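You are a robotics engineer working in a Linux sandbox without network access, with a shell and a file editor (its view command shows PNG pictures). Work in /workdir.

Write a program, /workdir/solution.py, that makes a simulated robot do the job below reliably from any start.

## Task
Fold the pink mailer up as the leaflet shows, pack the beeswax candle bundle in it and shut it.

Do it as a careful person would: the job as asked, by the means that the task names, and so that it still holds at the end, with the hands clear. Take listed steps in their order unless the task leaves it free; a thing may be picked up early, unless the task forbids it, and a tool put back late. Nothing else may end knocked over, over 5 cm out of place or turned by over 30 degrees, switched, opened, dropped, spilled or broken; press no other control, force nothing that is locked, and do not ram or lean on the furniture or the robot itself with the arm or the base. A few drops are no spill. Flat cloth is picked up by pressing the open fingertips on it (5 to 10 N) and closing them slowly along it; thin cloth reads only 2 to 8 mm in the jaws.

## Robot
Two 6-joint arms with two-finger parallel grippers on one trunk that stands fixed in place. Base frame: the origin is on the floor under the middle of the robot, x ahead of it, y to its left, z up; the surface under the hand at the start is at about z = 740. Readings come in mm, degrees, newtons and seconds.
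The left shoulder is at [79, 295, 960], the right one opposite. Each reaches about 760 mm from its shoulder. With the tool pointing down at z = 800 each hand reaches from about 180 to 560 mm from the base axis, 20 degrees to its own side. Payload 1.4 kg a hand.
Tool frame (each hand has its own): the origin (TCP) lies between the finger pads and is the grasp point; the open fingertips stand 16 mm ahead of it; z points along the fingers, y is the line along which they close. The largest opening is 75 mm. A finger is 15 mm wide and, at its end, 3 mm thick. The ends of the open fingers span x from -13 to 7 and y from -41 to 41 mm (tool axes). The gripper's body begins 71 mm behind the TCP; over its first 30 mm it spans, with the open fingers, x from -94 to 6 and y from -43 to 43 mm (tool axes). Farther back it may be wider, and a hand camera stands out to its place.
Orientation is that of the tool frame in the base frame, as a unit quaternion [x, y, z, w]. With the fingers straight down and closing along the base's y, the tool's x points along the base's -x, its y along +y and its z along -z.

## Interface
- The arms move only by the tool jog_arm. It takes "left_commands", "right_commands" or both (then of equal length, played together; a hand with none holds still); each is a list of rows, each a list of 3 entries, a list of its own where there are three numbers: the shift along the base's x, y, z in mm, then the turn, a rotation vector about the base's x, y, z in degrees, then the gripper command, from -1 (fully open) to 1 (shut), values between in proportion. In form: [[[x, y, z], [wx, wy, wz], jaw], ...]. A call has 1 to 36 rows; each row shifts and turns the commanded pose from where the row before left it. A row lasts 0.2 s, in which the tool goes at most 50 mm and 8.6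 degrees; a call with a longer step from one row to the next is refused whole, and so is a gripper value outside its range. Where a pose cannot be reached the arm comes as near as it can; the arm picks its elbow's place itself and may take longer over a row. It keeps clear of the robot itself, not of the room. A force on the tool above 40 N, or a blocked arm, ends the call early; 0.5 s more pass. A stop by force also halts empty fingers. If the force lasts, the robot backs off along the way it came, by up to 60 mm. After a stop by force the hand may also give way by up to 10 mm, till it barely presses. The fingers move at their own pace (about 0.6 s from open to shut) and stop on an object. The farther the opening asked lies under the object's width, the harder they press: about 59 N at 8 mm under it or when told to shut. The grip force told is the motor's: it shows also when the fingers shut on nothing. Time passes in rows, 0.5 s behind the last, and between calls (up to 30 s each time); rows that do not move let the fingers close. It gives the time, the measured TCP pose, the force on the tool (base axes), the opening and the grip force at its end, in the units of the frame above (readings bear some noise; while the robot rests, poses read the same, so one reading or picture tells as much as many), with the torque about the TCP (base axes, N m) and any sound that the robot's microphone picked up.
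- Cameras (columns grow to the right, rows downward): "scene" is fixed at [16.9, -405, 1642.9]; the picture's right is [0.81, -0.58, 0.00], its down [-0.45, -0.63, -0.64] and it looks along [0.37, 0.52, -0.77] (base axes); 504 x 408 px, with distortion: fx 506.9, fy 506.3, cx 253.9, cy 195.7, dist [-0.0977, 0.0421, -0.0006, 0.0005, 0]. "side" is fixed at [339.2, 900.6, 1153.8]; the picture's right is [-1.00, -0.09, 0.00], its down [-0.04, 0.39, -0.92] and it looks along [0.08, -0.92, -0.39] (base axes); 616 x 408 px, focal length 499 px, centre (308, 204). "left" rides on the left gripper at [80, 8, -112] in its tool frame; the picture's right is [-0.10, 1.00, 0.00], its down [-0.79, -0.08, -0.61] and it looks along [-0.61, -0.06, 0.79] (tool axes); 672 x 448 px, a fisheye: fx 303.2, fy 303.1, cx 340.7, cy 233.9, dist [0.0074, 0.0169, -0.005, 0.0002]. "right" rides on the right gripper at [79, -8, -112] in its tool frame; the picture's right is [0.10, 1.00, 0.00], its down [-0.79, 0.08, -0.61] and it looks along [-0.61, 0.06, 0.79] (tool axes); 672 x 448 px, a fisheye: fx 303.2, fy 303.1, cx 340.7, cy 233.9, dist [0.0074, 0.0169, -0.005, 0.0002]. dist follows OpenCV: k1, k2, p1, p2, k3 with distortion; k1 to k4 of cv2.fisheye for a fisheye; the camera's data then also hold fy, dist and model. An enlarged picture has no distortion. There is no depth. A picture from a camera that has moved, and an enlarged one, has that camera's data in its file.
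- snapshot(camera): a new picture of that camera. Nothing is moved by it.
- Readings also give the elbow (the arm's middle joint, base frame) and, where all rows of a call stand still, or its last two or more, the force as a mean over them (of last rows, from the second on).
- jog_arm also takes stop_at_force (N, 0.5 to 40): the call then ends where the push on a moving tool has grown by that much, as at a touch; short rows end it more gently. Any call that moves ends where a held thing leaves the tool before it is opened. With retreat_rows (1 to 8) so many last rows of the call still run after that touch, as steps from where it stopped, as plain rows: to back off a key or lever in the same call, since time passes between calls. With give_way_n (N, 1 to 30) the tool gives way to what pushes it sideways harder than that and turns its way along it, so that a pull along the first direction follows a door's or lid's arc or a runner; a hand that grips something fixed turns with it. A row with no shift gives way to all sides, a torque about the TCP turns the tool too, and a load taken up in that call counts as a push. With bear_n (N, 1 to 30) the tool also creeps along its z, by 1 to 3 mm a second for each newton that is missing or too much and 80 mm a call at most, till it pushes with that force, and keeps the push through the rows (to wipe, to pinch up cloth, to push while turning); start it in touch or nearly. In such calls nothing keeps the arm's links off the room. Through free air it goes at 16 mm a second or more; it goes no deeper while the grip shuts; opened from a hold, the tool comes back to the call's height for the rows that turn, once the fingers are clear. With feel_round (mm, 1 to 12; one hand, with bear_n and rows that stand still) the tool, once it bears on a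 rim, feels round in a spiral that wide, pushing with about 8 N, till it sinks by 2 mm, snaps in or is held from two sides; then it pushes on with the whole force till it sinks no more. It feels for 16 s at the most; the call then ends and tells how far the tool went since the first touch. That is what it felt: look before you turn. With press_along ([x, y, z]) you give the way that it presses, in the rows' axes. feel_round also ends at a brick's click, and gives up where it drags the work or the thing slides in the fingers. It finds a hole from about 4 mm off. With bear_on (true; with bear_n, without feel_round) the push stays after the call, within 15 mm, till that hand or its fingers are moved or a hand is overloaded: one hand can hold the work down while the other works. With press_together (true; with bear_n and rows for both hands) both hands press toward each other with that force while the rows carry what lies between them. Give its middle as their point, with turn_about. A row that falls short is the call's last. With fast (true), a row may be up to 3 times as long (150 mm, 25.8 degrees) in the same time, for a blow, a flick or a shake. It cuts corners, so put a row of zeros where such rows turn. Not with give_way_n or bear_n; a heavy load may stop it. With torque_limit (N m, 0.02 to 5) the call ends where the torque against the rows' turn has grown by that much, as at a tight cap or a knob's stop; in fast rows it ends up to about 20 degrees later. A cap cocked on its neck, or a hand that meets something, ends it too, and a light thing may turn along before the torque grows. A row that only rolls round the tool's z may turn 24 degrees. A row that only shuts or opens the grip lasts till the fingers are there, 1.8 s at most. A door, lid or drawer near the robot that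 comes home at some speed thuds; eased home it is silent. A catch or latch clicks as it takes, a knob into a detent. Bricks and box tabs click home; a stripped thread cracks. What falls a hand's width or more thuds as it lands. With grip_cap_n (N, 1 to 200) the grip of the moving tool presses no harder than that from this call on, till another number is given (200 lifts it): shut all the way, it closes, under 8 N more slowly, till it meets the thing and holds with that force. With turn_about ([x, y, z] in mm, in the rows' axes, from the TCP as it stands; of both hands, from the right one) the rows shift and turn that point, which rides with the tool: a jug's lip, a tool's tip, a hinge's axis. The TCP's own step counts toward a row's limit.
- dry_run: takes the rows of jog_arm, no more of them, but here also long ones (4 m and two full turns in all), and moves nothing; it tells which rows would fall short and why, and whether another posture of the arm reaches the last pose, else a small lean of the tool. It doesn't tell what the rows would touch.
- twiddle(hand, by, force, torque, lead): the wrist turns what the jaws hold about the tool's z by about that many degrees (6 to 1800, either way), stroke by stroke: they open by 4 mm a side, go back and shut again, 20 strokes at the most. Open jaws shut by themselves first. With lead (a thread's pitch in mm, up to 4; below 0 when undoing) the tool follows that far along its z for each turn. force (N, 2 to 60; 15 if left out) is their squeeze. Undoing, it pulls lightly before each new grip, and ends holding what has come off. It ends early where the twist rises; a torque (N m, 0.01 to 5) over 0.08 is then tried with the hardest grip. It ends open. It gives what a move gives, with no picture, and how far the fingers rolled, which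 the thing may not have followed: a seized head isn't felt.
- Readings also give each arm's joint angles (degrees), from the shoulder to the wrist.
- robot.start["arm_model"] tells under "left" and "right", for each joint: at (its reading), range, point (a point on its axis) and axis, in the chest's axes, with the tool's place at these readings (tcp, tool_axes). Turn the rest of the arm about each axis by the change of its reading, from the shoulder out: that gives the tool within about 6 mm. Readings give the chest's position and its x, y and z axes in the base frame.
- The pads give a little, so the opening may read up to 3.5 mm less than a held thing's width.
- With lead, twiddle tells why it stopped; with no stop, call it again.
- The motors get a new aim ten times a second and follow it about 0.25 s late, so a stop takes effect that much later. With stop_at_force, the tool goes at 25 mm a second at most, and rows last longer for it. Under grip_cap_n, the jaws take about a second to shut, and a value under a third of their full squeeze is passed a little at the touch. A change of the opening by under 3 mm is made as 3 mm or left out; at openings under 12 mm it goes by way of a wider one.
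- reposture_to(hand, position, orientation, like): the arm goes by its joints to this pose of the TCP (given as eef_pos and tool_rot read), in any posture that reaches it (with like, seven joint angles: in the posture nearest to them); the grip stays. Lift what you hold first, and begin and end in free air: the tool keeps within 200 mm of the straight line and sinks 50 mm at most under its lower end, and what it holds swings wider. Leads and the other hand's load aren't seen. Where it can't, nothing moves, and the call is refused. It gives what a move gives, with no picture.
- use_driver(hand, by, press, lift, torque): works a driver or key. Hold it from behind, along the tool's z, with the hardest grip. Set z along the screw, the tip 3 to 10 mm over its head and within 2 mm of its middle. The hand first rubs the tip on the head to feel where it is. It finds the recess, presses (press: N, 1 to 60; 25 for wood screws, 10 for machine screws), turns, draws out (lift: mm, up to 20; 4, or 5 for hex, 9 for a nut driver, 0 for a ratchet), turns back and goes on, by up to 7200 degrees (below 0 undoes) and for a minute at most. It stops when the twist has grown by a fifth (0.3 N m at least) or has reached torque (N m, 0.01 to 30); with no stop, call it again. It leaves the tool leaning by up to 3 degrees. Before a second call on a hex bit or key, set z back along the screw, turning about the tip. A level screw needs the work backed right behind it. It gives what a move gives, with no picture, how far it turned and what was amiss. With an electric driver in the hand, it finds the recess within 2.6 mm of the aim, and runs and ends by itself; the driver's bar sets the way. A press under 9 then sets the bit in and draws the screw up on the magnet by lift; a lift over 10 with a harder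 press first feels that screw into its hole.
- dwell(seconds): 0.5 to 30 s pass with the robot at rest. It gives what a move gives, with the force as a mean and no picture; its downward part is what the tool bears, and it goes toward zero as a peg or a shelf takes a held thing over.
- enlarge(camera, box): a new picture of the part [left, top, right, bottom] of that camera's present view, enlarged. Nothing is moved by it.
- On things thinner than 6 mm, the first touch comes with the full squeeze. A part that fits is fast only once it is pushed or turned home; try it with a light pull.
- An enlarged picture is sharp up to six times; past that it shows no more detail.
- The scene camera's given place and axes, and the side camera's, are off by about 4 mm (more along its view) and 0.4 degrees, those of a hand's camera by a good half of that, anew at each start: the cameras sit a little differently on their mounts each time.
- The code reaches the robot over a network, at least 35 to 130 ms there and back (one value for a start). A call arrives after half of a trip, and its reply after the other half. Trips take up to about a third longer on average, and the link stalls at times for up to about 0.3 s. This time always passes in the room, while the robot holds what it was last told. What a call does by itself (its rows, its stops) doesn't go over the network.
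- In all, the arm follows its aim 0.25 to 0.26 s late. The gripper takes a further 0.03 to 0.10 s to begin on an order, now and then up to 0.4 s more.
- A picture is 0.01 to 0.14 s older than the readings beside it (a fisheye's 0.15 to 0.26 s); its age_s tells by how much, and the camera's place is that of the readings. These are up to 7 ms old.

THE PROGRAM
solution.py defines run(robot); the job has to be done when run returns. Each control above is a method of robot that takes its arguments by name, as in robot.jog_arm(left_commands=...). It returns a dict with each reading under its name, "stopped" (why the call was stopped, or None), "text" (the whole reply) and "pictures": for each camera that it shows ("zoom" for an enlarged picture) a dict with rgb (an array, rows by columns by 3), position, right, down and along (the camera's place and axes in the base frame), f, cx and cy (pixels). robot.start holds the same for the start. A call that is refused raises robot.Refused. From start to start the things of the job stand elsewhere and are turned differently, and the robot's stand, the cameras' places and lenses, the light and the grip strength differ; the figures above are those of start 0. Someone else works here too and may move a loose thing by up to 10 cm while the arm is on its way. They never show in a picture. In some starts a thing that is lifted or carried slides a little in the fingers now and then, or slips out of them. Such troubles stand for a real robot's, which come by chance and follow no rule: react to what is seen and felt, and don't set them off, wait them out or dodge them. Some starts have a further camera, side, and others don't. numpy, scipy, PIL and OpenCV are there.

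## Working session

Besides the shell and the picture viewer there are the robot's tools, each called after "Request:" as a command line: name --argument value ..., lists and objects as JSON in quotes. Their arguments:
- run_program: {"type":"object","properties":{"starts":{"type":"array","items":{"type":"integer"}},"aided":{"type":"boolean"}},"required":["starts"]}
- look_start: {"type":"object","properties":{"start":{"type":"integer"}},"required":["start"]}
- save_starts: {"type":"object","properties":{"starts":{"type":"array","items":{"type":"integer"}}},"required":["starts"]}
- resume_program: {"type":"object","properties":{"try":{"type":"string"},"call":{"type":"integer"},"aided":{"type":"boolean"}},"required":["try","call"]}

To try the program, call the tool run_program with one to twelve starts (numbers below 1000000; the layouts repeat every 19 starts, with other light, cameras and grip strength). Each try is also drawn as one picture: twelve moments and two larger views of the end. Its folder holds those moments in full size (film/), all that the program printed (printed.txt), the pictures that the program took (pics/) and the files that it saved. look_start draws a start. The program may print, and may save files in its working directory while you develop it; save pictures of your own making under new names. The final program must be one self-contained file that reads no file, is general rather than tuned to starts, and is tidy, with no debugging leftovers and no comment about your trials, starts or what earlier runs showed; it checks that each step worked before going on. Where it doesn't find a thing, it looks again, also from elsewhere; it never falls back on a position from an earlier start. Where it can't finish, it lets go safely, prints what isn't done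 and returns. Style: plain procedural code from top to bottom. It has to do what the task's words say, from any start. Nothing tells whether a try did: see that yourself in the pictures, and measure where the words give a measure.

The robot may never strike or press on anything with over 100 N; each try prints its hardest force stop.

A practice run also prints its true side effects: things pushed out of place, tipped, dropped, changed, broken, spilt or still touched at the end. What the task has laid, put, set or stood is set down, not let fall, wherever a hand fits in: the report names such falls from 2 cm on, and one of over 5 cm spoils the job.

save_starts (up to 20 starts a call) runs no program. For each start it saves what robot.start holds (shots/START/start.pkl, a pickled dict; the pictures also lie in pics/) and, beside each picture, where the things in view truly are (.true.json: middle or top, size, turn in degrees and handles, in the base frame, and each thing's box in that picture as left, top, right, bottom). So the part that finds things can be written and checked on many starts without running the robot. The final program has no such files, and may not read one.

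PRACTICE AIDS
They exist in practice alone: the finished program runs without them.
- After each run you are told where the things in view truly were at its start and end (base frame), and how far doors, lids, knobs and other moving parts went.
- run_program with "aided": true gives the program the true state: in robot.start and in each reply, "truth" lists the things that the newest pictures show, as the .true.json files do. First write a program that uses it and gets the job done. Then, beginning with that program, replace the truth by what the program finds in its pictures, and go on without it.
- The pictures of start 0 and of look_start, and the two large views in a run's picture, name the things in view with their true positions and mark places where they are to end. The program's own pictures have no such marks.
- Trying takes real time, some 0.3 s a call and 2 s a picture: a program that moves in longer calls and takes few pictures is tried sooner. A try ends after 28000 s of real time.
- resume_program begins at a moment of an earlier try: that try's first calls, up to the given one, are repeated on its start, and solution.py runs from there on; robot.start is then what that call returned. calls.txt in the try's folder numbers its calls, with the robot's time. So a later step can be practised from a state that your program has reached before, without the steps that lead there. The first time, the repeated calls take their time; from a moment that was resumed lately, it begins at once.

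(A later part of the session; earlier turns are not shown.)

Request:
run_program --starts '[19,23,24,28,29,30,32,33,34,35,36,37]' --aided true

```text
start 19: the program ran to its end; ended at 1228 s after 715 calls; force stops 0; side effects: none; picture: runs/097_start19/film.png
truly, at the start (base frame, mm): pink mailer middle [445.0, 175.0, 741.0], turned -23.0 degrees; beeswax candle bundle middle [310.0, -59.0, 757.0], turned -157.0 degrees; pink mailer inside top [447.0, 179.0, 743.0], turned -23.0 degrees; pink mailer left outer wall middle [333.0, 223.0, 741.0], turned to -0.0 degrees (shut 90.0, open 0.0); pink mailer left wall top middle [307.0, 234.0, 741.0], turned to 0.0 degrees (shut 90.0, open 0.0); pink mailer left inner wall middle [281.0, 245.0, 741.0], turned to 0.0 degrees (shut 90.0, open 0.0); pink mailer left back ear middle [369.0, 292.0, 741.0], turned to 0.0 degrees (shut 90.0, open 0.0); pink mailer left front ear middle [308.0, 149.0, 741.0], turned to -0.0 degrees (shut 90.0, open 0.0); pink mailer back wall middle [476.0, 248.0, 741.0], turned to -0.0 degrees (shut 90.0, open 0.0); pink mailer front wall middle [414.0, 102.0, 741.0], turned to 0.0 degrees (shut 90.0, open 0.0); pink mailer left lid wing middle [413.0, 361.0, 741.0], turned to 0.0 degrees (shut 90.0, open 0.0); pink mailer lid middle [507.0, 320.0, 741.0], turned to -0.0 degrees (shut 90.0, open 0.0); pink mailer right outer wall middle [557.0, 127.0, 741.0], turned to -0.0 degrees (shut 90.0, open 0.0); pink mailer right back ear middle [582.0, 202.0, 741.0], turned to 0.0 degrees (shut 90.0, open 0.0); pink mailer right front ear middle [521.0, 58.0, 741.0], turned to -0.0 degrees (shut 90.0, open 0.0); pink mailer tuck flap middle [536.0, 388.0, 741.0],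 turned to -0.0 degrees (shut 90.0, open 0.0)
truly, at the end (base frame, mm): pink mailer middle [398.0, 1.0, 741.0], turned -77.0 degrees; beeswax candle bundle middle [411.0, -1.0, 760.0], turned -81.0 degrees; pink mailer inside top [402.0, 2.0, 743.0], turned -77.0 degrees; pink mailer right front ear middle [389.0, -96.0, 766.0], turned to 89.5 degrees (shut 90.0, open 0.0); pink mailer right wall top middle [419.0, -89.0, 793.0], turned to 85.0 degrees (shut 90.0, open 0.0); pink mailer right outer wall middle [419.0, -93.0, 767.0], turned to 89.5 degrees (shut 90.0, open 0.0); pink mailer right inner wall middle [418.0, -86.0, 768.0], turned to 94.2 degrees (shut 90.0, open 0.0); pink mailer right lid wing middle [417.0, -82.0, 772.0], turned to 88.8 degrees (shut 90.0, open 0.0); pink mailer right back ear middle [448.0, -83.0, 765.0], turned to 89.5 degrees (shut 90.0, open 0.0); pink mailer left wall top middle [378.0, 92.0, 793.0], turned to 85.7 degrees (shut 90.0, open 0.0); pink mailer left outer wall middle [377.0, 95.0, 767.0], turned to 89.5 degrees (shut 90.0, open 0.0); pink mailer left front ear middle [348.0, 85.0, 766.0], turned to 89.5 degrees (shut 90.0, open 0.0); pink mailer left inner wall middle [379.0, 88.0, 768.0], turned to 93.5 degrees (shut 90.0, open 0.0); pink mailer left back ear middle [407.0, 98.0, 765.0], turned to 89.5 degrees (shut 90.0, open 0.0); pink mailer left lid wing middle [380.0, 84.0, 772.0], turned to 88.8 degrees (shut 90.0, open 0.0); pink mailer front wall middle [345.0, -11.0, 767.0], turned to 89.5 degrees (shut 90.0, open 0.0)
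truly, parts that move: pink mailer left outer wall turns from 90 (shut) to 0 (open) degrees: -0 at the start, -0.1 to 90.5 on the way, 89.5 at the end; pink mailer left wall top turns from 90 (shut) to 0 (open) degrees: 0 at the start, 0 to 105.9 on the way, 85.7 at the end; pink mailer left inner wall turns from 90 (shut) to 0 (open) degrees: 0 at the start, -1.6 to 111.6 on the way, 93.5 at the end; pink mailer left back ear turns from 90 (shut) to 0 (open) degrees: 0 at the start, -7.4 to 144.6 on the way, 89.5 at the end; pink mailer left front ear turns from 90 (shut) to 0 (open) degrees: -0 at the start, -27.8 to 148.5 on the way, 89.5 at the end; pink mailer back wall turns from 90 (shut) to 0 (open) degrees: -0 at the start, -0.1 to 139.7 on the way, 91 at the end; pink mailer front wall turns from 90 (shut) to 0 (open) degrees: 0 at the start, 0 to 148.1 on the way, 89.5 at the end; pink mailer left lid wing turns from 90 (shut) to 0 (open) degrees: 0 at the start, -1 to 148.3 on the way, 88.8 at the end

start 23: the program ran to its end; ended at 1162 s after 684 calls; force stops 0; side effects: none; picture: runs/097_start23/film.png
truly, at the start (base frame, mm): pink mailer middle [276.0, 292.0, 741.0], turned -75.0 degrees; beeswax candle bundle middle [375.0, -53.0, 757.0], turned -25.0 degrees; pink mailer inside top [280.0, 293.0, 743.0], turned -75.0 degrees; pink mailer front wall middle [199.0, 272.0, 741.0], turned to 0.0 degrees (shut 90.0, open 0.0); pink mailer back wall middle [353.0, 312.0, 741.0], turned to -0.0 degrees (shut 90.0, open 0.0); pink mailer right outer wall middle [307.0, 174.0, 741.0], turned to -0.0 degrees (shut 90.0, open 0.0); pink mailer left outer wall middle [245.0, 410.0, 741.0], turned to -0.0 degrees (shut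 90.0, open 0.0); pink mailer right front ear middle [230.0, 160.0, 741.0], turned to -0.0 degrees (shut 90.0, open 0.0); pink mailer left front ear middle [171.0, 384.0, 741.0], turned to -0.0 degrees (shut 90.0, open 0.0); pink mailer right back ear middle [381.0, 200.0, 741.0], turned to 0.0 degrees (shut 90.0, open 0.0); pink mailer left back ear middle [322.0, 424.0, 741.0], turned to 0.0 degrees (shut 90.0, open 0.0); pink mailer right wall top middle [314.0, 147.0, 741.0], turned to 0.0 degrees (shut 90.0, open 0.0); pink mailer left wall top middle [238.0, 437.0, 741.0], turned to 0.0 degrees (shut 90.0, open 0.0); pink mailer lid middle [428.0, 332.0, 741.0], turned to -0.0 degrees (shut 90.0, open 0.0); pink mailer right inner wall middle [321.0, 119.0, 741.0], turned to 0.0 degrees (shut 90.0, open 0.0); pink mailer left inner wall middle [231.0, 465.0, 741.0], turned to 0.0 degrees (shut 90.0, open 0.0)
truly, at the end (base frame, mm): pink mailer middle [381.0, -6.0, 741.0], turned -87.0 degrees; beeswax candle bundle middle [395.0, -2.0, 760.0], turned 90.0 degrees; pink mailer inside top [385.0, -6.0, 743.0], turned -87.0 degrees; pink mailer right wall top middle [386.0, -99.0, 793.0], turned to 85.0 degrees (shut 90.0, open 0.0); pink mailer right front ear middle [355.0, -100.0, 766.0], turned to 89.5 degrees (shut 90.0, open 0.0); pink mailer right outer wall middle [386.0, -102.0, 767.0], turned to 89.5 degrees (shut 90.0, open 0.0); pink mailer right inner wall middle [386.0, -95.0, 768.0], turned to 94.2 degrees (shut 90.0, open 0.0); pink mailer right lid wing middle [386.0, -91.0, 772.0], turned to 88.9 degrees (shut 90.0, open 0.0); pink mailer right back ear middle [416.0, -97.0, 765.0], turned to 89.5 degrees (shut 90.0, open 0.0); pink mailer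 left wall top middle [377.0, 86.0, 793.0], turned to 85.6 degrees (shut 90.0, open 0.0); pink mailer left outer wall middle [377.0, 90.0, 767.0], turned to 89.5 degrees (shut 90.0, open 0.0); pink mailer left front ear middle [346.0, 85.0, 766.0], turned to 89.5 degrees (shut 90.0, open 0.0); pink mailer left inner wall middle [377.0, 83.0, 768.0], turned to 93.6 degrees (shut 90.0, open 0.0); pink mailer left lid wing middle [378.0, 79.0, 772.0], turned to 88.8 degrees (shut 90.0, open 0.0); pink mailer left back ear middle [407.0, 88.0, 765.0], turned to 89.5 degrees (shut 90.0, open 0.0); pink mailer front wall middle [327.0, -9.0, 767.0], turned to 89.4 degrees (shut 90.0, open 0.0)
truly, parts that move: pink mailer front wall turns from 90 (shut) to 0 (open) degrees: 0 at the start, 0 to 147 on the way, 89.4 at the end; pink mailer back wall turns from 90 (shut) to 0 (open) degrees: -0 at the start, -0.1 to 139.6 on the way, 91 at the end; pink mailer right outer wall turns from 90 (shut) to 0 (open) degrees: -0 at the start, -0.2 to 90.5 on the way, 89.5 at the end; pink mailer left outer wall turns from 90 (shut) to 0 (open) degrees: -0 at the start, -0 to 90.5 on the way, 89.5 at the end; pink mailer right front ear turns from 90 (shut) to 0 (open) degrees: -0 at the start, -25.1 to 151.8 on the way, 89.5 at the end; pink mailer left front ear turns from 90 (shut) to 0 (open) degrees: -0 at the start, -25.1 to 151.1 on the way, 89.5 at the end; pink mailer right back ear turns from 90 (shut) to 0 (open) degrees: 0 at the start, -7.3 to 143.5 on the way, 89.5 at the end; pink mailer left back ear turns from 90 (shut) to 0 (open) degrees: 0 at the start, -7.3 to 145.4 on the way, 89.5 at the end

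start 24: the program ran to its end; ended at 4322 s after 2597 calls; force stops 1, the hardest at 40 N; side effects: none; picture: runs/097_start24/film.png
truly, at the start (base frame, mm): pink mailer middle [352.0, 92.0, 741.0], turned -106.0 degrees; beeswax candle bundle middle [448.0, -173.0, 757.0], turned 26.0 degrees; pink mailer inside top [356.0, 91.0, 743.0], turned -106.0 degrees; pink mailer front wall middle [276.0, 114.0, 741.0], turned to 0.0 degrees (shut 90.0, open 0.0); pink mailer left front ear middle [310.0, 225.0, 741.0], turned to -0.0 degrees (shut 90.0, open 0.0); pink mailer left outer wall middle [386.0, 209.0, 741.0], turned to -0.0 degrees (shut 90.0, open 0.0); pink mailer left wall top middle [394.0, 236.0, 741.0], turned to 0.0 degrees (shut 90.0, open 0.0); pink mailer back wall middle [429.0, 70.0, 741.0], turned to -0.0 degrees (shut 90.0, open 0.0); pink mailer left inner wall middle [402.0, 264.0, 741.0], turned to 0.0 degrees (shut 90.0, open 0.0); pink mailer right front ear middle [245.0, 2.0, 741.0], turned to -0.0 degrees (shut 90.0, open 0.0); pink mailer left back ear middle [460.0, 181.0, 741.0], turned to 0.0 degrees (shut 90.0, open 0.0); pink mailer right outer wall middle [319.0, -25.0, 741.0], turned to -0.0 degrees (shut 90.0, open 0.0); pink mailer right wall top middle [311.0, -52.0, 741.0], turned to 0.0 degrees (shut 90.0, open 0.0); pink mailer right back ear middle [395.0, -41.0, 741.0], turned to 0.0 degrees (shut 90.0, open 0.0); pink mailer lid middle [504.0, 48.0, 741.0], turned to -0.0 degrees (shut 90.0, open 0.0); pink mailer right inner wall middle [303.0, -80.0, 741.0], turned to 0.0 degrees (shut 90.0, open 0.0)
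truly, at the end (base frame, mm): pink mailer middle [314.0, -21.0, 742.0], turned -78.0 degrees; beeswax candle bundle middle [341.0, -18.0, 760.0], turned 102.0 degrees; pink mailer inside top [318.0, -20.0, 743.0], turned -78.0 degrees; pink mailer tuck flap middle [332.0, -18.0, 903.0], turned to 60.8 degrees (shut 90.0, open 0.0); pink mailer lid middle [360.0, -11.0, 844.0], turned to 9.6 degrees (shut 90.0, open 0.0); pink mailer left lid wing middle [324.0, 73.0, 843.0], turned to 71.7 degrees (shut 90.0, open 0.0); pink mailer right lid wing middle [360.0, -99.0, 843.0], turned to 85.8 degrees (shut 90.0, open 0.0); pink mailer left wall top middle [295.0, 70.0, 792.0], turned to 95.0 degrees (shut 90.0, open 0.0); pink mailer back wall middle [367.0, -10.0, 767.0], turned to 89.3 degrees (shut 90.0, open 0.0); pink mailer right wall top middle [334.0, -112.0, 793.0], turned to 84.5 degrees (shut 90.0, open 0.0); pink mailer left back ear middle [325.0, 76.0, 766.0], turned to 89.5 degrees (shut 90.0, open 0.0); pink mailer left inner wall middle [296.0, 66.0, 767.0], turned to 84.2 degrees (shut 90.0, open 0.0); pink mailer front wall middle [261.0, -32.0, 767.0], turned to 89.5 degrees (shut 90.0, open 0.0); pink mailer left outer wall middle [294.0, 73.0, 767.0], turned to 89.5 degrees (shut 90.0, open 0.0); pink mailer right inner wall middle [333.0, -108.0, 768.0], turned to 94.6 degrees (shut 90.0, open 0.0); pink mailer right back ear middle [364.0, -105.0, 766.0], turned to 89.5 degrees (shut 90.0, open 0.0)
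truly, parts that move: pink mailer front wall turns from 90 (shut) to 0 (open) degrees: 0 at the start, 0 to 147.6 on the way, 89.5 at the end; pink mailer left front ear turns from 90 (shut) to 0 (open) degrees: -0 at the start, -26.9 to 147.5 on the way, 89.5 at the end; pink mailer left outer wall turns from 90 (shut) to 0 (open) degrees: -0 at the start, -0 to 90.5 on the way, 89.5 at the end; pink mailer left wall top turns from 90 (shut) to 0 (open) degrees: 0 at the start, -0.1 to 104.6 on the way, 95 at the end; pink mailer back wall turns from 90 (shut) to 0 (open) degrees: -0 at the start, -0.2 to 140 on the way, 89.3 at the end; pink mailer left inner wall turns from 90 (shut) to 0 (open) degrees: 0 at the start, -1.6 to 106.9 on the way, 84.2 at the end; pink mailer right front ear turns from 90 (shut) to 0 (open) degrees: -0 at the start, -26.9 to 148.5 on the way, 89.5 at the end; pink mailer left back ear turns from 90 (shut) to 0 (open) degrees: 0 at the start, -8.1 to 146.6 on the way, 89.5 at the end
close_mailer TROUBLE shutting the lid did not work

start 28: the program ran to its end; ended at 1138 s after 649 calls; force stops 0; side effects: none; picture: runs/097_start28/film.png
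truly, at the start (base frame, mm): pink mailer middle [312.0, 97.0, 741.0], turned -147.0 degrees; beeswax candle bundle middle [338.0, -238.0, 757.0], turned -25.0 degrees; pink mailer inside top [314.0, 93.0, 743.0], turned -147.0 degrees; pink mailer right lid wing middle [313.0, -92.0, 741.0], turned to 0.0 degrees (shut 90.0, open 0.0); pink mailer front wall middle [269.0, 163.0, 741.0], turned to 0.0 degrees (shut 90.0, open 0.0); pink mailer right back ear middle [258.0, -32.0, 741.0], turned to 0.0 degrees (shut 90.0, open 0.0); pink mailer back wall middle [356.0, 30.0, 741.0], turned to -0.0 degrees (shut 90.0, open 0.0); pink mailer lid middle [398.0, -35.0, 741.0], turned to -0.0 degrees (shut 90.0, open 0.0); pink mailer left outer wall middle [414.0, 163.0, 741.0], turned to -0.0 degrees (shut 90.0, open 0.0); pink mailer tuck flap middle [438.0, -98.0, 741.0], turned to -0.0 degrees (shut 90.0, open 0.0); pink mailer left front ear middle [367.0, 226.0, 741.0], turned to -0.0 degrees (shut 90.0, open 0.0); pink mailer right outer wall middle [210.0, 31.0, 741.0], turned to -0.0 degrees (shut 90.0, open 0.0); pink mailer right front ear middle [172.0, 99.0, 741.0], turned to -0.0 degrees (shut 90.0, open 0.0); pink mailer left wall top middle [438.0, 179.0, 741.0], turned to 0.0 degrees (shut 90.0, open 0.0); pink mailer left back ear middle [452.0, 94.0, 741.0], turned to 0.0 degrees (shut 90.0, open 0.0); pink mailer right wall top middle [186.0, 15.0, 741.0], turned to 0.0 degrees (shut 90.0, open 0.0)
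truly, at the end (base frame, mm): pink mailer middle [377.0, -7.0, 741.0], turned -87.0 degrees; beeswax candle bundle middle [393.0, -2.0, 760.0], turned 90.0 degrees; pink mailer inside top [381.0, -7.0, 743.0], turned -87.0 degrees; pink mailer right wall top middle [382.0, -100.0, 793.0], turned to 84.1 degrees (shut 90.0, open 0.0); pink mailer right front ear middle [351.0, -101.0, 766.0], turned to 89.5 degrees (shut 90.0, open 0.0); pink mailer right outer wall middle [382.0, -103.0, 767.0], turned to 89.5 degrees (shut 90.0, open 0.0); pink mailer right inner wall middle [381.0, -96.0, 768.0], turned to 95.0 degrees (shut 90.0, open 0.0); pink mailer right lid wing middle [381.0, -92.0, 772.0], turned to 88.8 degrees (shut 90.0, open 0.0); pink mailer right back ear middle [411.0, -98.0, 765.0], turned to 89.5 degrees (shut 90.0, open 0.0); pink mailer left wall top middle [372.0, 85.0, 793.0], turned to 84.7 degrees (shut 90.0, open 0.0); pink mailer left outer wall middle [372.0, 89.0, 767.0], turned to 89.5 degrees (shut 90.0, open 0.0); pink mailer left front ear middle [341.0, 84.0, 766.0], turned to 89.5 degrees (shut 90.0, open 0.0); pink mailer left inner wall middle [372.0, 82.0, 768.0], turned to 94.5 degrees (shut 90.0, open 0.0); pink mailer left lid wing middle [372.0, 78.0, 772.0], turned to 88.8 degrees (shut 90.0, open 0.0); pink mailer lid middle [377.0, -7.0, 790.0], turned to 91.1 degrees (shut 90.0, open 0.0); pink mailer left back ear middle [402.0, 87.0, 765.0], turned to 89.5 degrees (shut 90.0, open 0.0)
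truly, parts that move: pink mailer right lid wing turns from 90 (shut) to 0 (open) degrees: 0 at the start, -1.9 to 148.9 on the way, 88.8 at the end; pink mailer front wall turns from 90 (shut) to 0 (open) degrees: 0 at the start, 0 to 147.5 on the way, 89.1 at the end; pink mailer right back ear turns from 90 (shut) to 0 (open) degrees: 0 at the start, -10.5 to 144.7 on the way, 89.5 at the end; pink mailer back wall turns from 90 (shut) to 0 (open) degrees: -0 at the start, -0.1 to 140.1 on the way, 91.4 at the end; pink mailer lid turns from 90 (shut) to 0 (open) degrees: -0 at the start, -41.4 to 91.1 on the way, 91.1 at the end; pink mailer left outer wall turns from 90 (shut) to 0 (open) degrees: -0 at the start, -0 to 90.5 on the way, 89.5 at the end; pink mailer tuck flap turns from 90 (shut) to 0 (open) degrees: -0 at the start, -49.6 to 125.6 on the way, 88.4 at the end; pink mailer left front ear turns from 90 (shut) to 0 (open) degrees: -0 at the start, -26.7 to 152.4 on the way, 89.5 at the end

start 29: the program ran to its end; ended at 1166 s after 695 calls; force stops 1, the hardest at 40 N; side effects: none; picture: runs/097_start29/film.png
truly, at the start (base frame, mm): pink mailer middle [328.0, 188.0, 741.0], turned -145.0 degrees; beeswax candle bundle middle [430.0, -204.0, 757.0], turned -38.0 degrees; pink mailer inside top [330.0, 184.0, 743.0], turned -145.0 degrees; pink mailer right lid wing middle [333.0, -1.0, 741.0], turned to 0.0 degrees (shut 90.0, open 0.0); pink mailer right back ear middle [277.0, 57.0, 741.0], turned to 0.0 degrees (shut 90.0, open 0.0); pink mailer right inner wall middle [181.0, 86.0, 741.0], turned to 0.0 degrees (shut 90.0, open 0.0); pink mailer right wall top middle [204.0, 102.0, 741.0], turned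 to 0.0 degrees (shut 90.0, open 0.0); pink mailer right outer wall middle [228.0, 118.0, 741.0], turned to -0.0 degrees (shut 90.0, open 0.0); pink mailer lid middle [417.0, 58.0, 741.0], turned to -0.0 degrees (shut 90.0, open 0.0); pink mailer back wall middle [373.0, 122.0, 741.0], turned to -0.0 degrees (shut 90.0, open 0.0); pink mailer tuck flap middle [459.0, -3.0, 741.0], turned to -0.0 degrees (shut 90.0, open 0.0); pink mailer front wall middle [283.0, 253.0, 741.0], turned to 0.0 degrees (shut 90.0, open 0.0); pink mailer right front ear middle [188.0, 186.0, 741.0], turned to -0.0 degrees (shut 90.0, open 0.0); pink mailer left outer wall middle [428.0, 257.0, 741.0], turned to -0.0 degrees (shut 90.0, open 0.0); pink mailer left front ear middle [378.0, 318.0, 741.0], turned to -0.0 degrees (shut 90.0, open 0.0); pink mailer left back ear middle [467.0, 189.0, 741.0], turned to 0.0 degrees (shut 90.0, open 0.0)
truly, at the end (base frame, mm): pink mailer middle [377.0, 2.0, 741.0], turned -85.0 degrees; beeswax candle bundle middle [391.0, 9.0, 760.0], turned 92.0 degrees; pink mailer inside top [381.0, 3.0, 743.0], turned -85.0 degrees; pink mailer right wall top middle [386.0, -90.0, 793.0], turned to 84.0 degrees (shut 90.0, open 0.0); pink mailer right front ear middle [355.0, -93.0, 766.0], turned to 89.5 degrees (shut 90.0, open 0.0); pink mailer right outer wall middle [386.0, -93.0, 767.0], turned to 89.5 degrees (shut 90.0, open 0.0); pink mailer right inner wall middle [385.0, -86.0, 768.0], turned to 95.2 degrees (shut 90.0, open 0.0); pink mailer right lid wing middle [385.0, -82.0, 772.0], turned to 88.8 degrees (shut 90.0, open 0.0); pink mailer right back ear middle [416.0, -87.0, 765.0], turned to 89.5 degrees (shut 90.0, open 0.0); pink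 mailer left wall top middle [368.0, 95.0, 793.0], turned to 86.0 degrees (shut 90.0, open 0.0); pink mailer left outer wall middle [368.0, 98.0, 767.0], turned to 89.4 degrees (shut 90.0, open 0.0); pink mailer left front ear middle [338.0, 92.0, 766.0], turned to 89.5 degrees (shut 90.0, open 0.0); pink mailer left inner wall middle [369.0, 91.0, 768.0], turned to 93.2 degrees (shut 90.0, open 0.0); pink mailer left lid wing middle [369.0, 87.0, 772.0], turned to 88.8 degrees (shut 90.0, open 0.0); pink mailer left back ear middle [398.0, 97.0, 765.0], turned to 89.5 degrees (shut 90.0, open 0.0); pink mailer front wall middle [323.0, -3.0, 767.0], turned to 89.4 degrees (shut 90.0, open 0.0)
truly, parts that move: pink mailer right lid wing turns from 90 (shut) to 0 (open) degrees: 0 at the start, -2 to 149.4 on the way, 88.8 at the end; pink mailer right back ear turns from 90 (shut) to 0 (open) degrees: 0 at the start, -11.7 to 145.4 on the way, 89.5 at the end; pink mailer right inner wall turns from 90 (shut) to 0 (open) degrees: 0 at the start, -0.1 to 110.3 on the way, 95.2 at the end; pink mailer right wall top turns from 90 (shut) to 0 (open) degrees: 0 at the start, -0.1 to 102.8 on the way, 84 at the end; pink mailer right outer wall turns from 90 (shut) to 0 (open) degrees: -0 at the start, -5.5 to 90.5 on the way, 89.5 at the end; pink mailer lid turns from 90 (shut) to 0 (open) degrees: -0 at the start, -38 to 91.5 on the way, 91.5 at the end; pink mailer back wall turns from 90 (shut) to 0 (open) degrees: -0 at the start, -0.3 to 140.5 on the way, 91.1 at the end; pink mailer tuck flap turns from 90 (shut) to 0 (open) degrees: -0 at the start, -51.2 to 113.6 on the way, 88 at the end

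start 30: the program ran to its end; ended at 1108 s after 666 calls; force stops 1, the hardest at 40 N; side effects: none; picture: runs/097_start30/film.png
truly, at the start (base frame, mm): pink mailer middle [322.0, 76.0, 741.0], turned -67.0 degrees; beeswax candle bundle middle [290.0, -270.0, 757.0], turned -83.0 degrees; pink mailer inside top [325.0, 78.0, 743.0], turned -67.0 degrees; pink mailer right inner wall middle [391.0, -88.0, 741.0], turned to 0.0 degrees (shut 90.0, open 0.0); pink mailer right wall top middle [380.0, -62.0, 741.0], turned to 0.0 degrees (shut 90.0, open 0.0); pink mailer front wall middle [249.0, 46.0, 741.0], turned to 0.0 degrees (shut 90.0, open 0.0); pink mailer right front ear middle [294.0, -61.0, 741.0], turned to -0.0 degrees (shut 90.0, open 0.0); pink mailer right outer wall middle [369.0, -36.0, 741.0], turned to -0.0 degrees (shut 90.0, open 0.0); pink mailer left front ear middle [205.0, 153.0, 741.0], turned to -0.0 degrees (shut 90.0, open 0.0); pink mailer left outer wall middle [275.0, 189.0, 741.0], turned to -0.0 degrees (shut 90.0, open 0.0); pink mailer left wall top middle [264.0, 215.0, 741.0], turned to 0.0 degrees (shut 90.0, open 0.0); pink mailer back wall middle [395.0, 107.0, 741.0], turned to -0.0 degrees (shut 90.0, open 0.0); pink mailer right back ear middle [439.0, 0.0, 741.0], turned to 0.0 degrees (shut 90.0, open 0.0); pink mailer left back ear middle [349.0, 214.0, 741.0], turned to 0.0 degrees (shut 90.0, open 0.0); pink mailer left inner wall middle [253.0, 241.0, 741.0], turned to 0.0 degrees (shut 90.0, open 0.0); pink mailer lid middle [467.0, 137.0, 741.0], turned to -0.0 degrees (shut 90.0, open 0.0)
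truly, at the end (base frame, mm): pink mailer middle [376.0, -5.0, 741.0], turned -85.0 degrees; beeswax candle bundle middle [387.0, 0.0, 760.0], turned 93.0 degrees; pink mailer inside top [380.0, -5.0, 743.0], turned -85.0 degrees; pink mailer right wall top middle [384.0, -97.0, 793.0], turned to 84.2 degrees (shut 90.0, open 0.0); pink mailer right front ear middle [353.0, -100.0, 766.0], turned to 89.5 degrees (shut 90.0, open 0.0); pink mailer right outer wall middle [384.0, -101.0, 767.0], turned to 89.5 degrees (shut 90.0, open 0.0); pink mailer right inner wall middle [384.0, -94.0, 768.0], turned to 94.9 degrees (shut 90.0, open 0.0); pink mailer right lid wing middle [383.0, -90.0, 772.0], turned to 88.8 degrees (shut 90.0, open 0.0); pink mailer right back ear middle [414.0, -95.0, 765.0], turned to 89.5 degrees (shut 90.0, open 0.0); pink mailer left wall top middle [367.0, 87.0, 793.0], turned to 85.1 degrees (shut 90.0, open 0.0); pink mailer left outer wall middle [367.0, 91.0, 767.0], turned to 89.5 degrees (shut 90.0, open 0.0); pink mailer left front ear middle [337.0, 84.0, 766.0], turned to 89.5 degrees (shut 90.0, open 0.0); pink mailer left inner wall middle [368.0, 84.0, 768.0], turned to 94.1 degrees (shut 90.0, open 0.0); pink mailer left lid wing middle [368.0, 80.0, 772.0], turned to 88.8 degrees (shut 90.0, open 0.0); pink mailer left back ear middle [397.0, 90.0, 765.0], turned to 89.5 degrees (shut 90.0, open 0.0); pink mailer front wall middle [322.0, -10.0, 767.0], turned to 89.1 degrees (shut 90.0, open 0.0)
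truly, parts that move: pink mailer right inner wall turns from 90 (shut) to 0 (open) degrees: 0 at the start, -0.1 to 112.7 on the way, 94.9 at the end; pink mailer right wall top turns from 90 (shut) to 0 (open) degrees: 0 at the start, 0 to 99.5 on the way, 84.2 at the end; pink mailer front wall turns from 90 (shut) to 0 (open) degrees: 0 at the start, 0 to 147 on the way, 89.1 at the end; pink mailer right front ear turns from 90 (shut) to 0 (open) degrees: -0 at the start, -25.1 to 148.3 on the way, 89.5 at the end; pink mailer right outer wall turns from 90 (shut) to 0 (open) degrees: -0 at the start, -0 to 90.5 on the way, 89.5 at the end; pink mailer left front ear turns from 90 (shut) to 0 (open) degrees: -0 at the start, -25.1 to 148 on the way, 89.5 at the end; pink mailer left outer wall turns from 90 (shut) to 0 (open) degrees: -0 at the start, -0 to 90.5 on the way, 89.5 at the end; pink mailer left wall top turns from 90 (shut) to 0 (open) degrees: 0 at the start, -0.1 to 106.2 on the way, 85.1 at the end

start 32: the program ran to its end; ended at 1300 s after 753 calls; force stops 1, the hardest at 40 N; side effects: none; picture: runs/097_start32/film.png
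truly, at the start (base frame, mm): pink mailer middle [398.0, 123.0, 741.0], turned -82.0 degrees; beeswax candle bundle middle [503.0, -162.0, 757.0], turned 23.0 degrees; pink mailer inside top [402.0, 124.0, 743.0], turned -82.0 degrees; pink mailer front wall middle [320.0, 112.0, 741.0], turned to 0.0 degrees (shut 90.0, open 0.0); pink mailer left outer wall middle [381.0, 244.0, 741.0], turned to -0.0 degrees (shut 90.0, open 0.0); pink mailer left front ear middle [305.0, 227.0, 741.0], turned to -0.0 degrees (shut 90.0, open 0.0); pink mailer left wall top middle [377.0, 272.0, 741.0], turned to 0.0 degrees (shut 90.0, open 0.0); pink mailer back wall middle [477.0, 134.0, 741.0], turned to -0.0 degrees (shut 90.0, open 0.0); pink mailer left back ear middle [459.0, 249.0, 741.0], turned to 0.0 degrees (shut 90.0, open 0.0); pink mailer left inner wall middle [373.0, 300.0, 741.0], turned to 0.0 degrees (shut 90.0, open 0.0); pink mailer right front ear middle [337.0, -2.0, 741.0], turned to -0.0 degrees (shut 90.0, open 0.0); pink mailer right outer wall middle [415.0, 3.0, 741.0], turned to -0.0 degrees (shut 90.0, open 0.0); pink mailer left lid wing middle [541.0, 247.0, 741.0], turned to 0.0 degrees (shut 90.0, open 0.0); pink mailer lid middle [554.0, 145.0, 741.0], turned to -0.0 degrees (shut 90.0, open 0.0); pink mailer right back ear middle [492.0, 20.0, 741.0], turned to 0.0 degrees (shut 90.0, open 0.0); pink mailer right wall top middle [419.0, -26.0, 741.0], turned to 0.0 degrees (shut 90.0, open 0.0)
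truly, at the end (base frame, mm): pink mailer middle [377.0, 4.0, 741.0], turned -83.0 degrees; beeswax candle bundle middle [389.0, 9.0, 760.0], turned 94.0 degrees; pink mailer inside top [381.0, 5.0, 743.0], turned -83.0 degrees; pink mailer right wall top middle [388.0, -88.0, 793.0], turned to 85.5 degrees (shut 90.0, open 0.0); pink mailer right front ear middle [358.0, -91.0, 766.0], turned to 89.5 degrees (shut 90.0, open 0.0); pink mailer right outer wall middle [389.0, -91.0, 767.0], turned to 89.5 degrees (shut 90.0, open 0.0); pink mailer right inner wall middle [388.0, -84.0, 768.0], turned to 93.6 degrees (shut 90.0, open 0.0); pink mailer right lid wing middle [388.0, -80.0, 772.0], turned to 88.8 degrees (shut 90.0, open 0.0); pink mailer right back ear middle [418.0, -84.0, 765.0], turned to 89.5 degrees (shut 90.0, open 0.0); pink mailer left wall top middle [366.0, 96.0, 793.0], turned to 85.1 degrees (shut 90.0, open 0.0); pink mailer left outer wall middle [365.0, 100.0, 767.0], turned to 89.5 degrees (shut 90.0, open 0.0); pink mailer left front ear middle [335.0, 93.0, 766.0], turned to 89.5 degrees (shut 90.0, open 0.0); pink mailer left inner wall middle [366.0, 93.0, 768.0], turned to 94.1 degrees (shut 90.0, open 0.0); pink mailer left lid wing middle [367.0, 89.0, 772.0], turned to 88.8 degrees (shut 90.0, open 0.0); pink mailer left back ear middle [396.0, 100.0, 765.0], turned to 89.5 degrees (shut 90.0, open 0.0); pink mailer front wall middle [323.0, -2.0, 767.0], turned to 89.5 degrees (shut 90.0, open 0.0)
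truly, parts that move: pink mailer front wall turns from 90 (shut) to 0 (open) degrees: 0 at the start, 0 to 147.1 on the way, 89.5 at the end; pink mailer left outer wall turns from 90 (shut) to 0 (open) degrees: -0 at the start, -1.9 to 90.5 on the way, 89.5 at the end; pink mailer left front ear turns from 90 (shut) to 0 (open) degrees: -0 at the start, -25.3 to 144.8 on the way, 89.5 at the end; pink mailer left wall top turns from 90 (shut) to 0 (open) degrees: 0 at the start, -0.4 to 111.4 on the way, 85.1 at the end; pink mailer back wall turns from 90 (shut) to 0 (open) degrees: -0 at the start, -0.1 to 140 on the way, 91 at the end; pink mailer left back ear turns from 90 (shut) to 0 (open) degrees: 0 at the start, -8.1 to 141.5 on the way, 89.5 at the end; pink mailer left inner wall turns from 90 (shut) to 0 (open) degrees: 0 at the start, -1.5 to 106.7 on the way, 94.1 at the end; pink mailer right front ear turns from 90 (shut) to 0 (open) degrees: -0 at the start, -25.3 to 148.3 on the way, 89.5 at the end

start 33: the program ran to its end; ended at 1133 s after 680 calls; force stops 0; side effects: none; picture: runs/097_start33/film.png
truly, at the start (base frame, mm): pink mailer middle [479.0, 18.0, 741.0], turned -118.0 degrees; beeswax candle bundle middle [478.0, -241.0, 757.0], turned 111.0 degrees; pink mailer inside top [483.0, 16.0, 743.0], turned -118.0 degrees; pink mailer front wall middle [409.0, 56.0, 741.0], turned to 0.0 degrees (shut 90.0, open 0.0); pink mailer left front ear middle [465.0, 157.0, 741.0], turned to -0.0 degrees (shut 90.0, open 0.0); pink mailer right front ear middle [356.0, -47.0, 741.0], turned to -0.0 degrees (shut 90.0, open 0.0); pink mailer left outer wall middle [536.0, 125.0, 741.0], turned to -0.0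 degrees (shut 90.0, open 0.0); pink mailer right outer wall middle [422.0, -89.0, 741.0], turned to -0.0 degrees (shut 90.0, open 0.0); pink mailer left wall top middle [550.0, 151.0, 741.0], turned to 0.0 degrees (shut 90.0, open 0.0); pink mailer right wall top middle [408.0, -114.0, 741.0], turned to 0.0 degrees (shut 90.0, open 0.0); pink mailer left inner wall middle [563.0, 176.0, 741.0], turned to 0.0 degrees (shut 90.0, open 0.0); pink mailer right inner wall middle [395.0, -139.0, 741.0], turned to 0.0 degrees (shut 90.0, open 0.0); pink mailer back wall middle [549.0, -19.0, 741.0], turned to -0.0 degrees (shut 90.0, open 0.0); pink mailer left back ear middle [603.0, 84.0, 741.0], turned to 0.0 degrees (shut 90.0, open 0.0); pink mailer right back ear middle [494.0, -121.0, 741.0], turned to 0.0 degrees (shut 90.0, open 0.0); pink mailer lid middle [618.0, -56.0, 741.0], turned to -0.0 degrees (shut 90.0, open 0.0)
truly, at the end (base frame, mm): pink mailer middle [382.0, 3.0, 741.0], turned -88.0 degrees; beeswax candle bundle middle [394.0, -4.0, 760.0], turned -90.0 degrees; pink mailer inside top [386.0, 3.0, 743.0], turned -88.0 degrees; pink mailer right wall top middle [385.0, -90.0, 793.0], turned to 84.2 degrees (shut 90.0, open 0.0); pink mailer right front ear middle [354.0, -90.0, 766.0], turned to 89.5 degrees (shut 90.0, open 0.0); pink mailer right outer wall middle [385.0, -93.0, 767.0], turned to 89.5 degrees (shut 90.0, open 0.0); pink mailer right inner wall middle [385.0, -86.0, 768.0], turned to 94.9 degrees (shut 90.0, open 0.0); pink mailer right lid wing middle [385.0, -82.0, 772.0], turned to 88.8 degrees (shut 90.0, open 0.0); pink mailer right back ear middle [415.0, -88.0, 765.0], turned to 89.5 degrees (shut 90.0, open 0.0);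 pink mailer left wall top middle [379.0, 96.0, 793.0], turned to 85.6 degrees (shut 90.0, open 0.0); pink mailer left front ear middle [348.0, 95.0, 766.0], turned to 89.5 degrees (shut 90.0, open 0.0); pink mailer left outer wall middle [379.0, 99.0, 767.0], turned to 89.5 degrees (shut 90.0, open 0.0); pink mailer left inner wall middle [379.0, 92.0, 768.0], turned to 93.6 degrees (shut 90.0, open 0.0); pink mailer left lid wing middle [379.0, 88.0, 772.0], turned to 88.8 degrees (shut 90.0, open 0.0); pink mailer left back ear middle [409.0, 97.0, 765.0], turned to 89.5 degrees (shut 90.0, open 0.0); pink mailer front wall middle [328.0, 1.0, 767.0], turned to 89.2 degrees (shut 90.0, open 0.0)
truly, parts that move: pink mailer front wall turns from 90 (shut) to 0 (open) degrees: 0 at the start, 0 to 147.2 on the way, 89.2 at the end; pink mailer left front ear turns from 90 (shut) to 0 (open) degrees: -0 at the start, -25.5 to 143.5 on the way, 89.5 at the end; pink mailer right front ear turns from 90 (shut) to 0 (open) degrees: -0 at the start, -25.5 to 149.6 on the way, 89.5 at the end; pink mailer left outer wall turns from 90 (shut) to 0 (open) degrees: -0 at the start, -1.7 to 90.5 on the way, 89.5 at the end; pink mailer right outer wall turns from 90 (shut) to 0 (open) degrees: -0 at the start, -4.7 to 90.5 on the way, 89.5 at the end; pink mailer left wall top turns from 90 (shut) to 0 (open) degrees: 0 at the start, 0 to 115.4 on the way, 85.6 at the end; pink mailer right wall top turns from 90 (shut) to 0 (open) degrees: 0 at the start, 0 to 100.6 on the way, 84.2 at the end; pink mailer left inner wall turns from 90 (shut) to 0 (open) degrees: 0 at the start, -0.1 to 107.4 on the way, 93.6 at the end

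start 34: the program ran to its end; ended at 4432 s after 2384 calls; force stops 1, the hardest at 40 N; side effects: none; picture: runs/097_start34/film.png
truly, at the start (base frame, mm): pink mailer middle [269.0, 149.0, 741.0], turned -49.0 degrees; beeswax candle bundle middle [242.0, -292.0, 757.0], turned 159.0 degrees; pink mailer inside top [272.0, 152.0, 743.0], turned -49.0 degrees; pink mailer lid middle [388.0, 254.0, 741.0], turned to -0.0 degrees (shut 90.0, open 0.0); pink mailer back wall middle [329.0, 202.0, 741.0], turned to -0.0 degrees (shut 90.0, open 0.0); pink mailer right front ear middle [287.0, 11.0, 741.0], turned to -0.0 degrees (shut 90.0, open 0.0); pink mailer tuck flap middle [443.0, 302.0, 741.0], turned to -0.0 degrees (shut 90.0, open 0.0); pink mailer right lid wing middle [456.0, 177.0, 741.0], turned to 0.0 degrees (shut 90.0, open 0.0); pink mailer left lid wing middle [320.0, 332.0, 741.0], turned to 0.0 degrees (shut 90.0, open 0.0); pink mailer right back ear middle [405.0, 114.0, 741.0], turned to 0.0 degrees (shut 90.0, open 0.0); pink mailer left back ear middle [251.0, 288.0, 741.0], turned to 0.0 degrees (shut 90.0, open 0.0); pink mailer right wall top middle [369.0, 37.0, 741.0], turned to 0.0 degrees (shut 90.0, open 0.0); pink mailer right inner wall middle [387.0, 15.0, 741.0], turned to 0.0 degrees (shut 90.0, open 0.0); pink mailer right outer wall middle [350.0, 58.0, 741.0], turned to -0.0 degrees (shut 90.0, open 0.0); pink mailer front wall middle [210.0, 97.0, 741.0], turned to 0.0 degrees (shut 90.0, open 0.0); pink mailer left outer wall middle [189.0, 241.0, 741.0], turned to -0.0 degrees (shut 90.0, open 0.0)
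truly, at the end (base frame, mm): pink mailer middle [377.0, -2.0, 741.0], turned -87.0 degrees; beeswax candle bundle middle [350.0, -2.0, 760.0], turned -87.0 degrees; pink mailer inside top [381.0, -2.0, 743.0], turned -87.0 degrees; pink mailer tuck flap middle [452.0, 2.0, 910.0], turned to 51.1 degrees (shut 90.0, open 0.0); pink mailer right lid wing middle [435.0, -84.0, 849.0], turned to 88.0 degrees (shut 90.0, open 0.0); pink mailer lid middle [448.0, 2.0, 842.0], turned to -18.4 degrees (shut 90.0, open 0.0); pink mailer right wall top middle [382.0, -95.0, 793.0], turned to 83.9 degrees (shut 90.0, open 0.0); pink mailer front wall middle [323.0, -5.0, 767.0], turned to 89.7 degrees (shut 90.0, open 0.0); pink mailer left lid wing middle [426.0, 85.0, 849.0], turned to 88.7 degrees (shut 90.0, open 0.0); pink mailer right front ear middle [352.0, -96.0, 766.0], turned to 89.5 degrees (shut 90.0, open 0.0); pink mailer right inner wall middle [382.0, -91.0, 768.0], turned to 95.3 degrees (shut 90.0, open 0.0); pink mailer left wall top middle [373.0, 91.0, 793.0], turned to 86.9 degrees (shut 90.0, open 0.0); pink mailer right outer wall middle [382.0, -98.0, 767.0], turned to 89.5 degrees (shut 90.0, open 0.0); pink mailer back wall middle [431.0, 1.0, 767.0], turned to 90.1 degrees (shut 90.0, open 0.0); pink mailer right back ear middle [413.0, -93.0, 766.0], turned to 89.5 degrees (shut 90.0, open 0.0); pink mailer left front ear middle [342.0, 89.0, 766.0], turned to 89.5 degrees (shut 90.0, open 0.0)
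truly, parts that move: pink mailer lid turns from 90 (shut) to 0 (open) degrees: -0 at the start, -41 to 16.8 on the way, -18.4 at the end; pink mailer back wall turns from 90 (shut) to 0 (open) degrees: -0 at the start, -0.1 to 139.4 on the way, 90.1 at the end; pink mailer right front ear turns from 90 (shut) to 0 (open) degrees: -0 at the start, -27.4 to 148.8 on the way, 89.5 at the end; pink mailer tuck flap turns from 90 (shut) to 0 (open) degrees: -0 at the start, -43.8 to 98.4 on the way, 51.1 at the end; pink mailer right lid wing turns from 90 (shut) to 0 (open) degrees: 0 at the start, -0.4 to 152 on the way, 88 at the end; pink mailer left lid wing turns from 90 (shut) to 0 (open) degrees: 0 at the start, -2.1 to 153.6 on the way, 88.7 at the end; pink mailer right back ear turns from 90 (shut) to 0 (open) degrees: 0 at the start, -7 to 144.1 on the way, 89.5 at the end; pink mailer left back ear turns from 90 (shut) to 0 (open) degrees: 0 at the start, -7 to 145.2 on the way, 89.5 at the end
pack_bundle TROUBLE packing the bundle did not work

start 35: the program ran to its end; ended at 1085 s after 642 calls; force stops 0; side effects: none; picture: runs/097_start35/film.png
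truly, at the start (base frame, mm): pink mailer middle [386.0, 48.0, 741.0], turned -59.0 degrees; beeswax candle bundle middle [379.0, -207.0, 757.0], turned 94.0 degrees; pink mailer inside top [390.0, 50.0, 743.0], turned -59.0 degrees; pink mailer left outer wall middle [323.0, 152.0, 741.0], turned to -0.0 degrees (shut 90.0, open 0.0); pink mailer left wall top middle [308.0, 176.0, 741.0], turned to 0.0 degrees (shut 90.0, open 0.0); pink mailer left front ear middle [259.0, 106.0, 741.0], turned to -0.0 degrees (shut 90.0, open 0.0); pink mailer left inner wall middle [294.0, 201.0, 741.0], turned to 0.0 degrees (shut 90.0, open 0.0); pink mailer left back ear middle [393.0, 187.0, 741.0], turned to 0.0 degrees (shut 90.0, open 0.0); pink mailer front wall middle [318.0, 7.0, 741.0], turned to 0.0 degrees (shut 90.0, open 0.0); pink mailer back wall middle [454.0, 89.0, 741.0], turned to -0.0 degrees (shut 90.0, open 0.0); pink mailer left lid wing middle [469.0, 218.0, 741.0], turned to 0.0 degrees (shut 90.0, open 0.0); pink mailer lid middle [521.0, 129.0, 741.0], turned to -0.0 degrees (shut 90.0, open 0.0); pink mailer right outer wall middle [449.0, -56.0, 741.0], turned to -0.0 degrees (shut 90.0, open 0.0); pink mailer right front ear middle [379.0, -92.0, 741.0], turned to -0.0 degrees (shut 90.0, open 0.0); pink mailer right back ear middle [513.0, -11.0, 741.0], turned to 0.0 degrees (shut 90.0, open 0.0); pink mailer right wall top middle [464.0, -81.0, 741.0], turned to 0.0 degrees (shut 90.0, open 0.0)
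truly, at the end (base frame, mm): pink mailer middle [381.0, 6.0, 741.0], turned -87.0 degrees; beeswax candle bundle middle [393.0, 11.0, 760.0], turned 90.0 degrees; pink mailer inside top [385.0, 6.0, 743.0], turned -87.0 degrees; pink mailer right wall top middle [385.0, -87.0, 793.0], turned to 84.6 degrees (shut 90.0, open 0.0); pink mailer right front ear middle [355.0, -88.0, 766.0], turned to 89.5 degrees (shut 90.0, open 0.0); pink mailer right outer wall middle [385.0, -90.0, 767.0], turned to 89.5 degrees (shut 90.0, open 0.0); pink mailer right inner wall middle [385.0, -83.0, 768.0], turned to 94.5 degrees (shut 90.0, open 0.0); pink mailer right lid wing middle [385.0, -79.0, 772.0], turned to 88.8 degrees (shut 90.0, open 0.0); pink mailer right back ear middle [415.0, -85.0, 765.0], turned to 89.5 degrees (shut 90.0, open 0.0); pink mailer left wall top middle [377.0, 99.0, 793.0], turned to 84.5 degrees (shut 90.0, open 0.0); pink mailer left outer wall middle [377.0, 102.0, 767.0], turned to 89.5 degrees (shut 90.0, open 0.0); pink mailer left front ear middle [346.0, 97.0, 766.0], turned to 89.5 degrees (shut 90.0, open 0.0); pink mailer left inner wall middle [377.0, 95.0, 768.0], turned to 94.6 degrees (shut 90.0, open 0.0); pink mailer left lid wing middle [378.0, 91.0, 772.0], turned to 88.8 degrees (shut 90.0, open 0.0); pink mailer left back ear middle [407.0, 100.0, 765.0], turned to 89.5 degrees (shut 90.0, open 0.0); pink mailer lid middle [382.0, 6.0, 790.0], turned to 91.5 degrees (shut 90.0, open 0.0)
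truly, parts that move: pink mailer left outer wall turns from 90 (shut) to 0 (open) degrees: -0 at the start, -1.3 to 90.5 on the way, 89.5 at the end; pink mailer left wall top turns from 90 (shut) to 0 (open) degrees: 0 at the start, -0.1 to 112 on the way, 84.5 at the end; pink mailer left front ear turns from 90 (shut) to 0 (open) degrees: -0 at the start, -26.4 to 144.9 on the way, 89.5 at the end; pink mailer left inner wall turns from 90 (shut) to 0 (open) degrees: 0 at the start, -1.6 to 111 on the way, 94.6 at the end; pink mailer left back ear turns from 90 (shut) to 0 (open) degrees: 0 at the start, -7.5 to 144.4 on the way, 89.5 at the end; pink mailer front wall turns from 90 (shut) to 0 (open) degrees: 0 at the start, 0 to 147.5 on the way, 89.4 at the end; pink mailer back wall turns from 90 (shut) to 0 (open) degrees: -0 at the start, -0.1 to 139.7 on the way, 91.1 at the end; pink mailer left lid wing turns from 90 (shut) to 0 (open) degrees: 0 at the start, -0.6 to 149.7 on the way, 88.8 at the end

start 36: the program ran to its end; ended at 1249 s after 704 calls; force stops 0; side effects: none; picture: runs/097_start36/film.png
truly, at the start (base frame, mm): pink mailer middle [321.0, 130.0, 741.0], turned -59.0 degrees; beeswax candle bundle middle [433.0, -94.0, 757.0], turned -164.0 degrees; pink mailer inside top [324.0, 132.0, 743.0], turned -59.0 degrees; pink mailer left outer wall middle [257.0, 234.0, 741.0], turned to -0.0 degrees (shut 90.0, open 0.0); pink mailer front wall middle [253.0, 89.0, 741.0], turned to 0.0 degrees (shut 90.0, open 0.0); pink mailer left front ear middle [194.0, 188.0, 741.0], turned to -0.0 degrees (shut 90.0, open 0.0); pink mailer back wall middle [389.0, 172.0, 741.0], turned to -0.0 degrees (shut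 90.0, open 0.0); pink mailer left wall top middle [242.0, 259.0, 741.0], turned to 0.0 degrees (shut 90.0, open 0.0); pink mailer left back ear middle [327.0, 270.0, 741.0], turned to 0.0 degrees (shut 90.0, open 0.0); pink mailer left inner wall middle [228.0, 283.0, 741.0], turned to 0.0 degrees (shut 90.0, open 0.0); pink mailer right outer wall middle [384.0, 26.0, 741.0], turned to -0.0 degrees (shut 90.0, open 0.0); pink mailer lid middle [455.0, 212.0, 741.0], turned to -0.0 degrees (shut 90.0, open 0.0); pink mailer left lid wing middle [403.0, 301.0, 741.0], turned to 0.0 degrees (shut 90.0, open 0.0); pink mailer right front ear middle [314.0, -9.0, 741.0], turned to -0.0 degrees (shut 90.0, open 0.0); pink mailer right back ear middle [448.0, 72.0, 741.0], turned to 0.0 degrees (shut 90.0, open 0.0); pink mailer right wall top middle [399.0, 2.0, 741.0], turned to 0.0 degrees (shut 90.0, open 0.0)
truly, at the end (base frame, mm): pink mailer middle [375.0, -8.0, 741.0], turned -86.0 degrees; beeswax candle bundle middle [386.0, -15.0, 760.0], turned -89.0 degrees; pink mailer inside top [379.0, -8.0, 743.0], turned -86.0 degrees; pink mailer right wall top middle [381.0, -101.0, 793.0], turned to 85.7 degrees (shut 90.0, open 0.0); pink mailer right front ear middle [350.0, -103.0, 766.0], turned to 89.5 degrees (shut 90.0, open 0.0); pink mailer right outer wall middle [381.0, -104.0, 767.0], turned to 89.5 degrees (shut 90.0, open 0.0); pink mailer right inner wall middle [381.0, -97.0, 768.0], turned to 93.5 degrees (shut 90.0, open 0.0); pink mailer right lid wing middle [380.0, -93.0, 772.0], turned to 88.8 degrees (shut 90.0, open 0.0); pink mailer right back ear middle [411.0, -99.0, 765.0], turned to 89.5 degrees (shut 90.0, open 0.0); pink mailer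 left wall top middle [369.0, 84.0, 793.0], turned to 84.4 degrees (shut 90.0, open 0.0); pink mailer left outer wall middle [369.0, 87.0, 767.0], turned to 89.5 degrees (shut 90.0, open 0.0); pink mailer left front ear middle [339.0, 82.0, 766.0], turned to 89.5 degrees (shut 90.0, open 0.0); pink mailer left inner wall middle [370.0, 80.0, 768.0], turned to 94.7 degrees (shut 90.0, open 0.0); pink mailer left lid wing middle [370.0, 76.0, 772.0], turned to 88.8 degrees (shut 90.0, open 0.0); pink mailer front wall middle [321.0, -12.0, 767.0], turned to 89.2 degrees (shut 90.0, open 0.0); pink mailer lid middle [376.0, -8.0, 790.0], turned to 91.2 degrees (shut 90.0, open 0.0)
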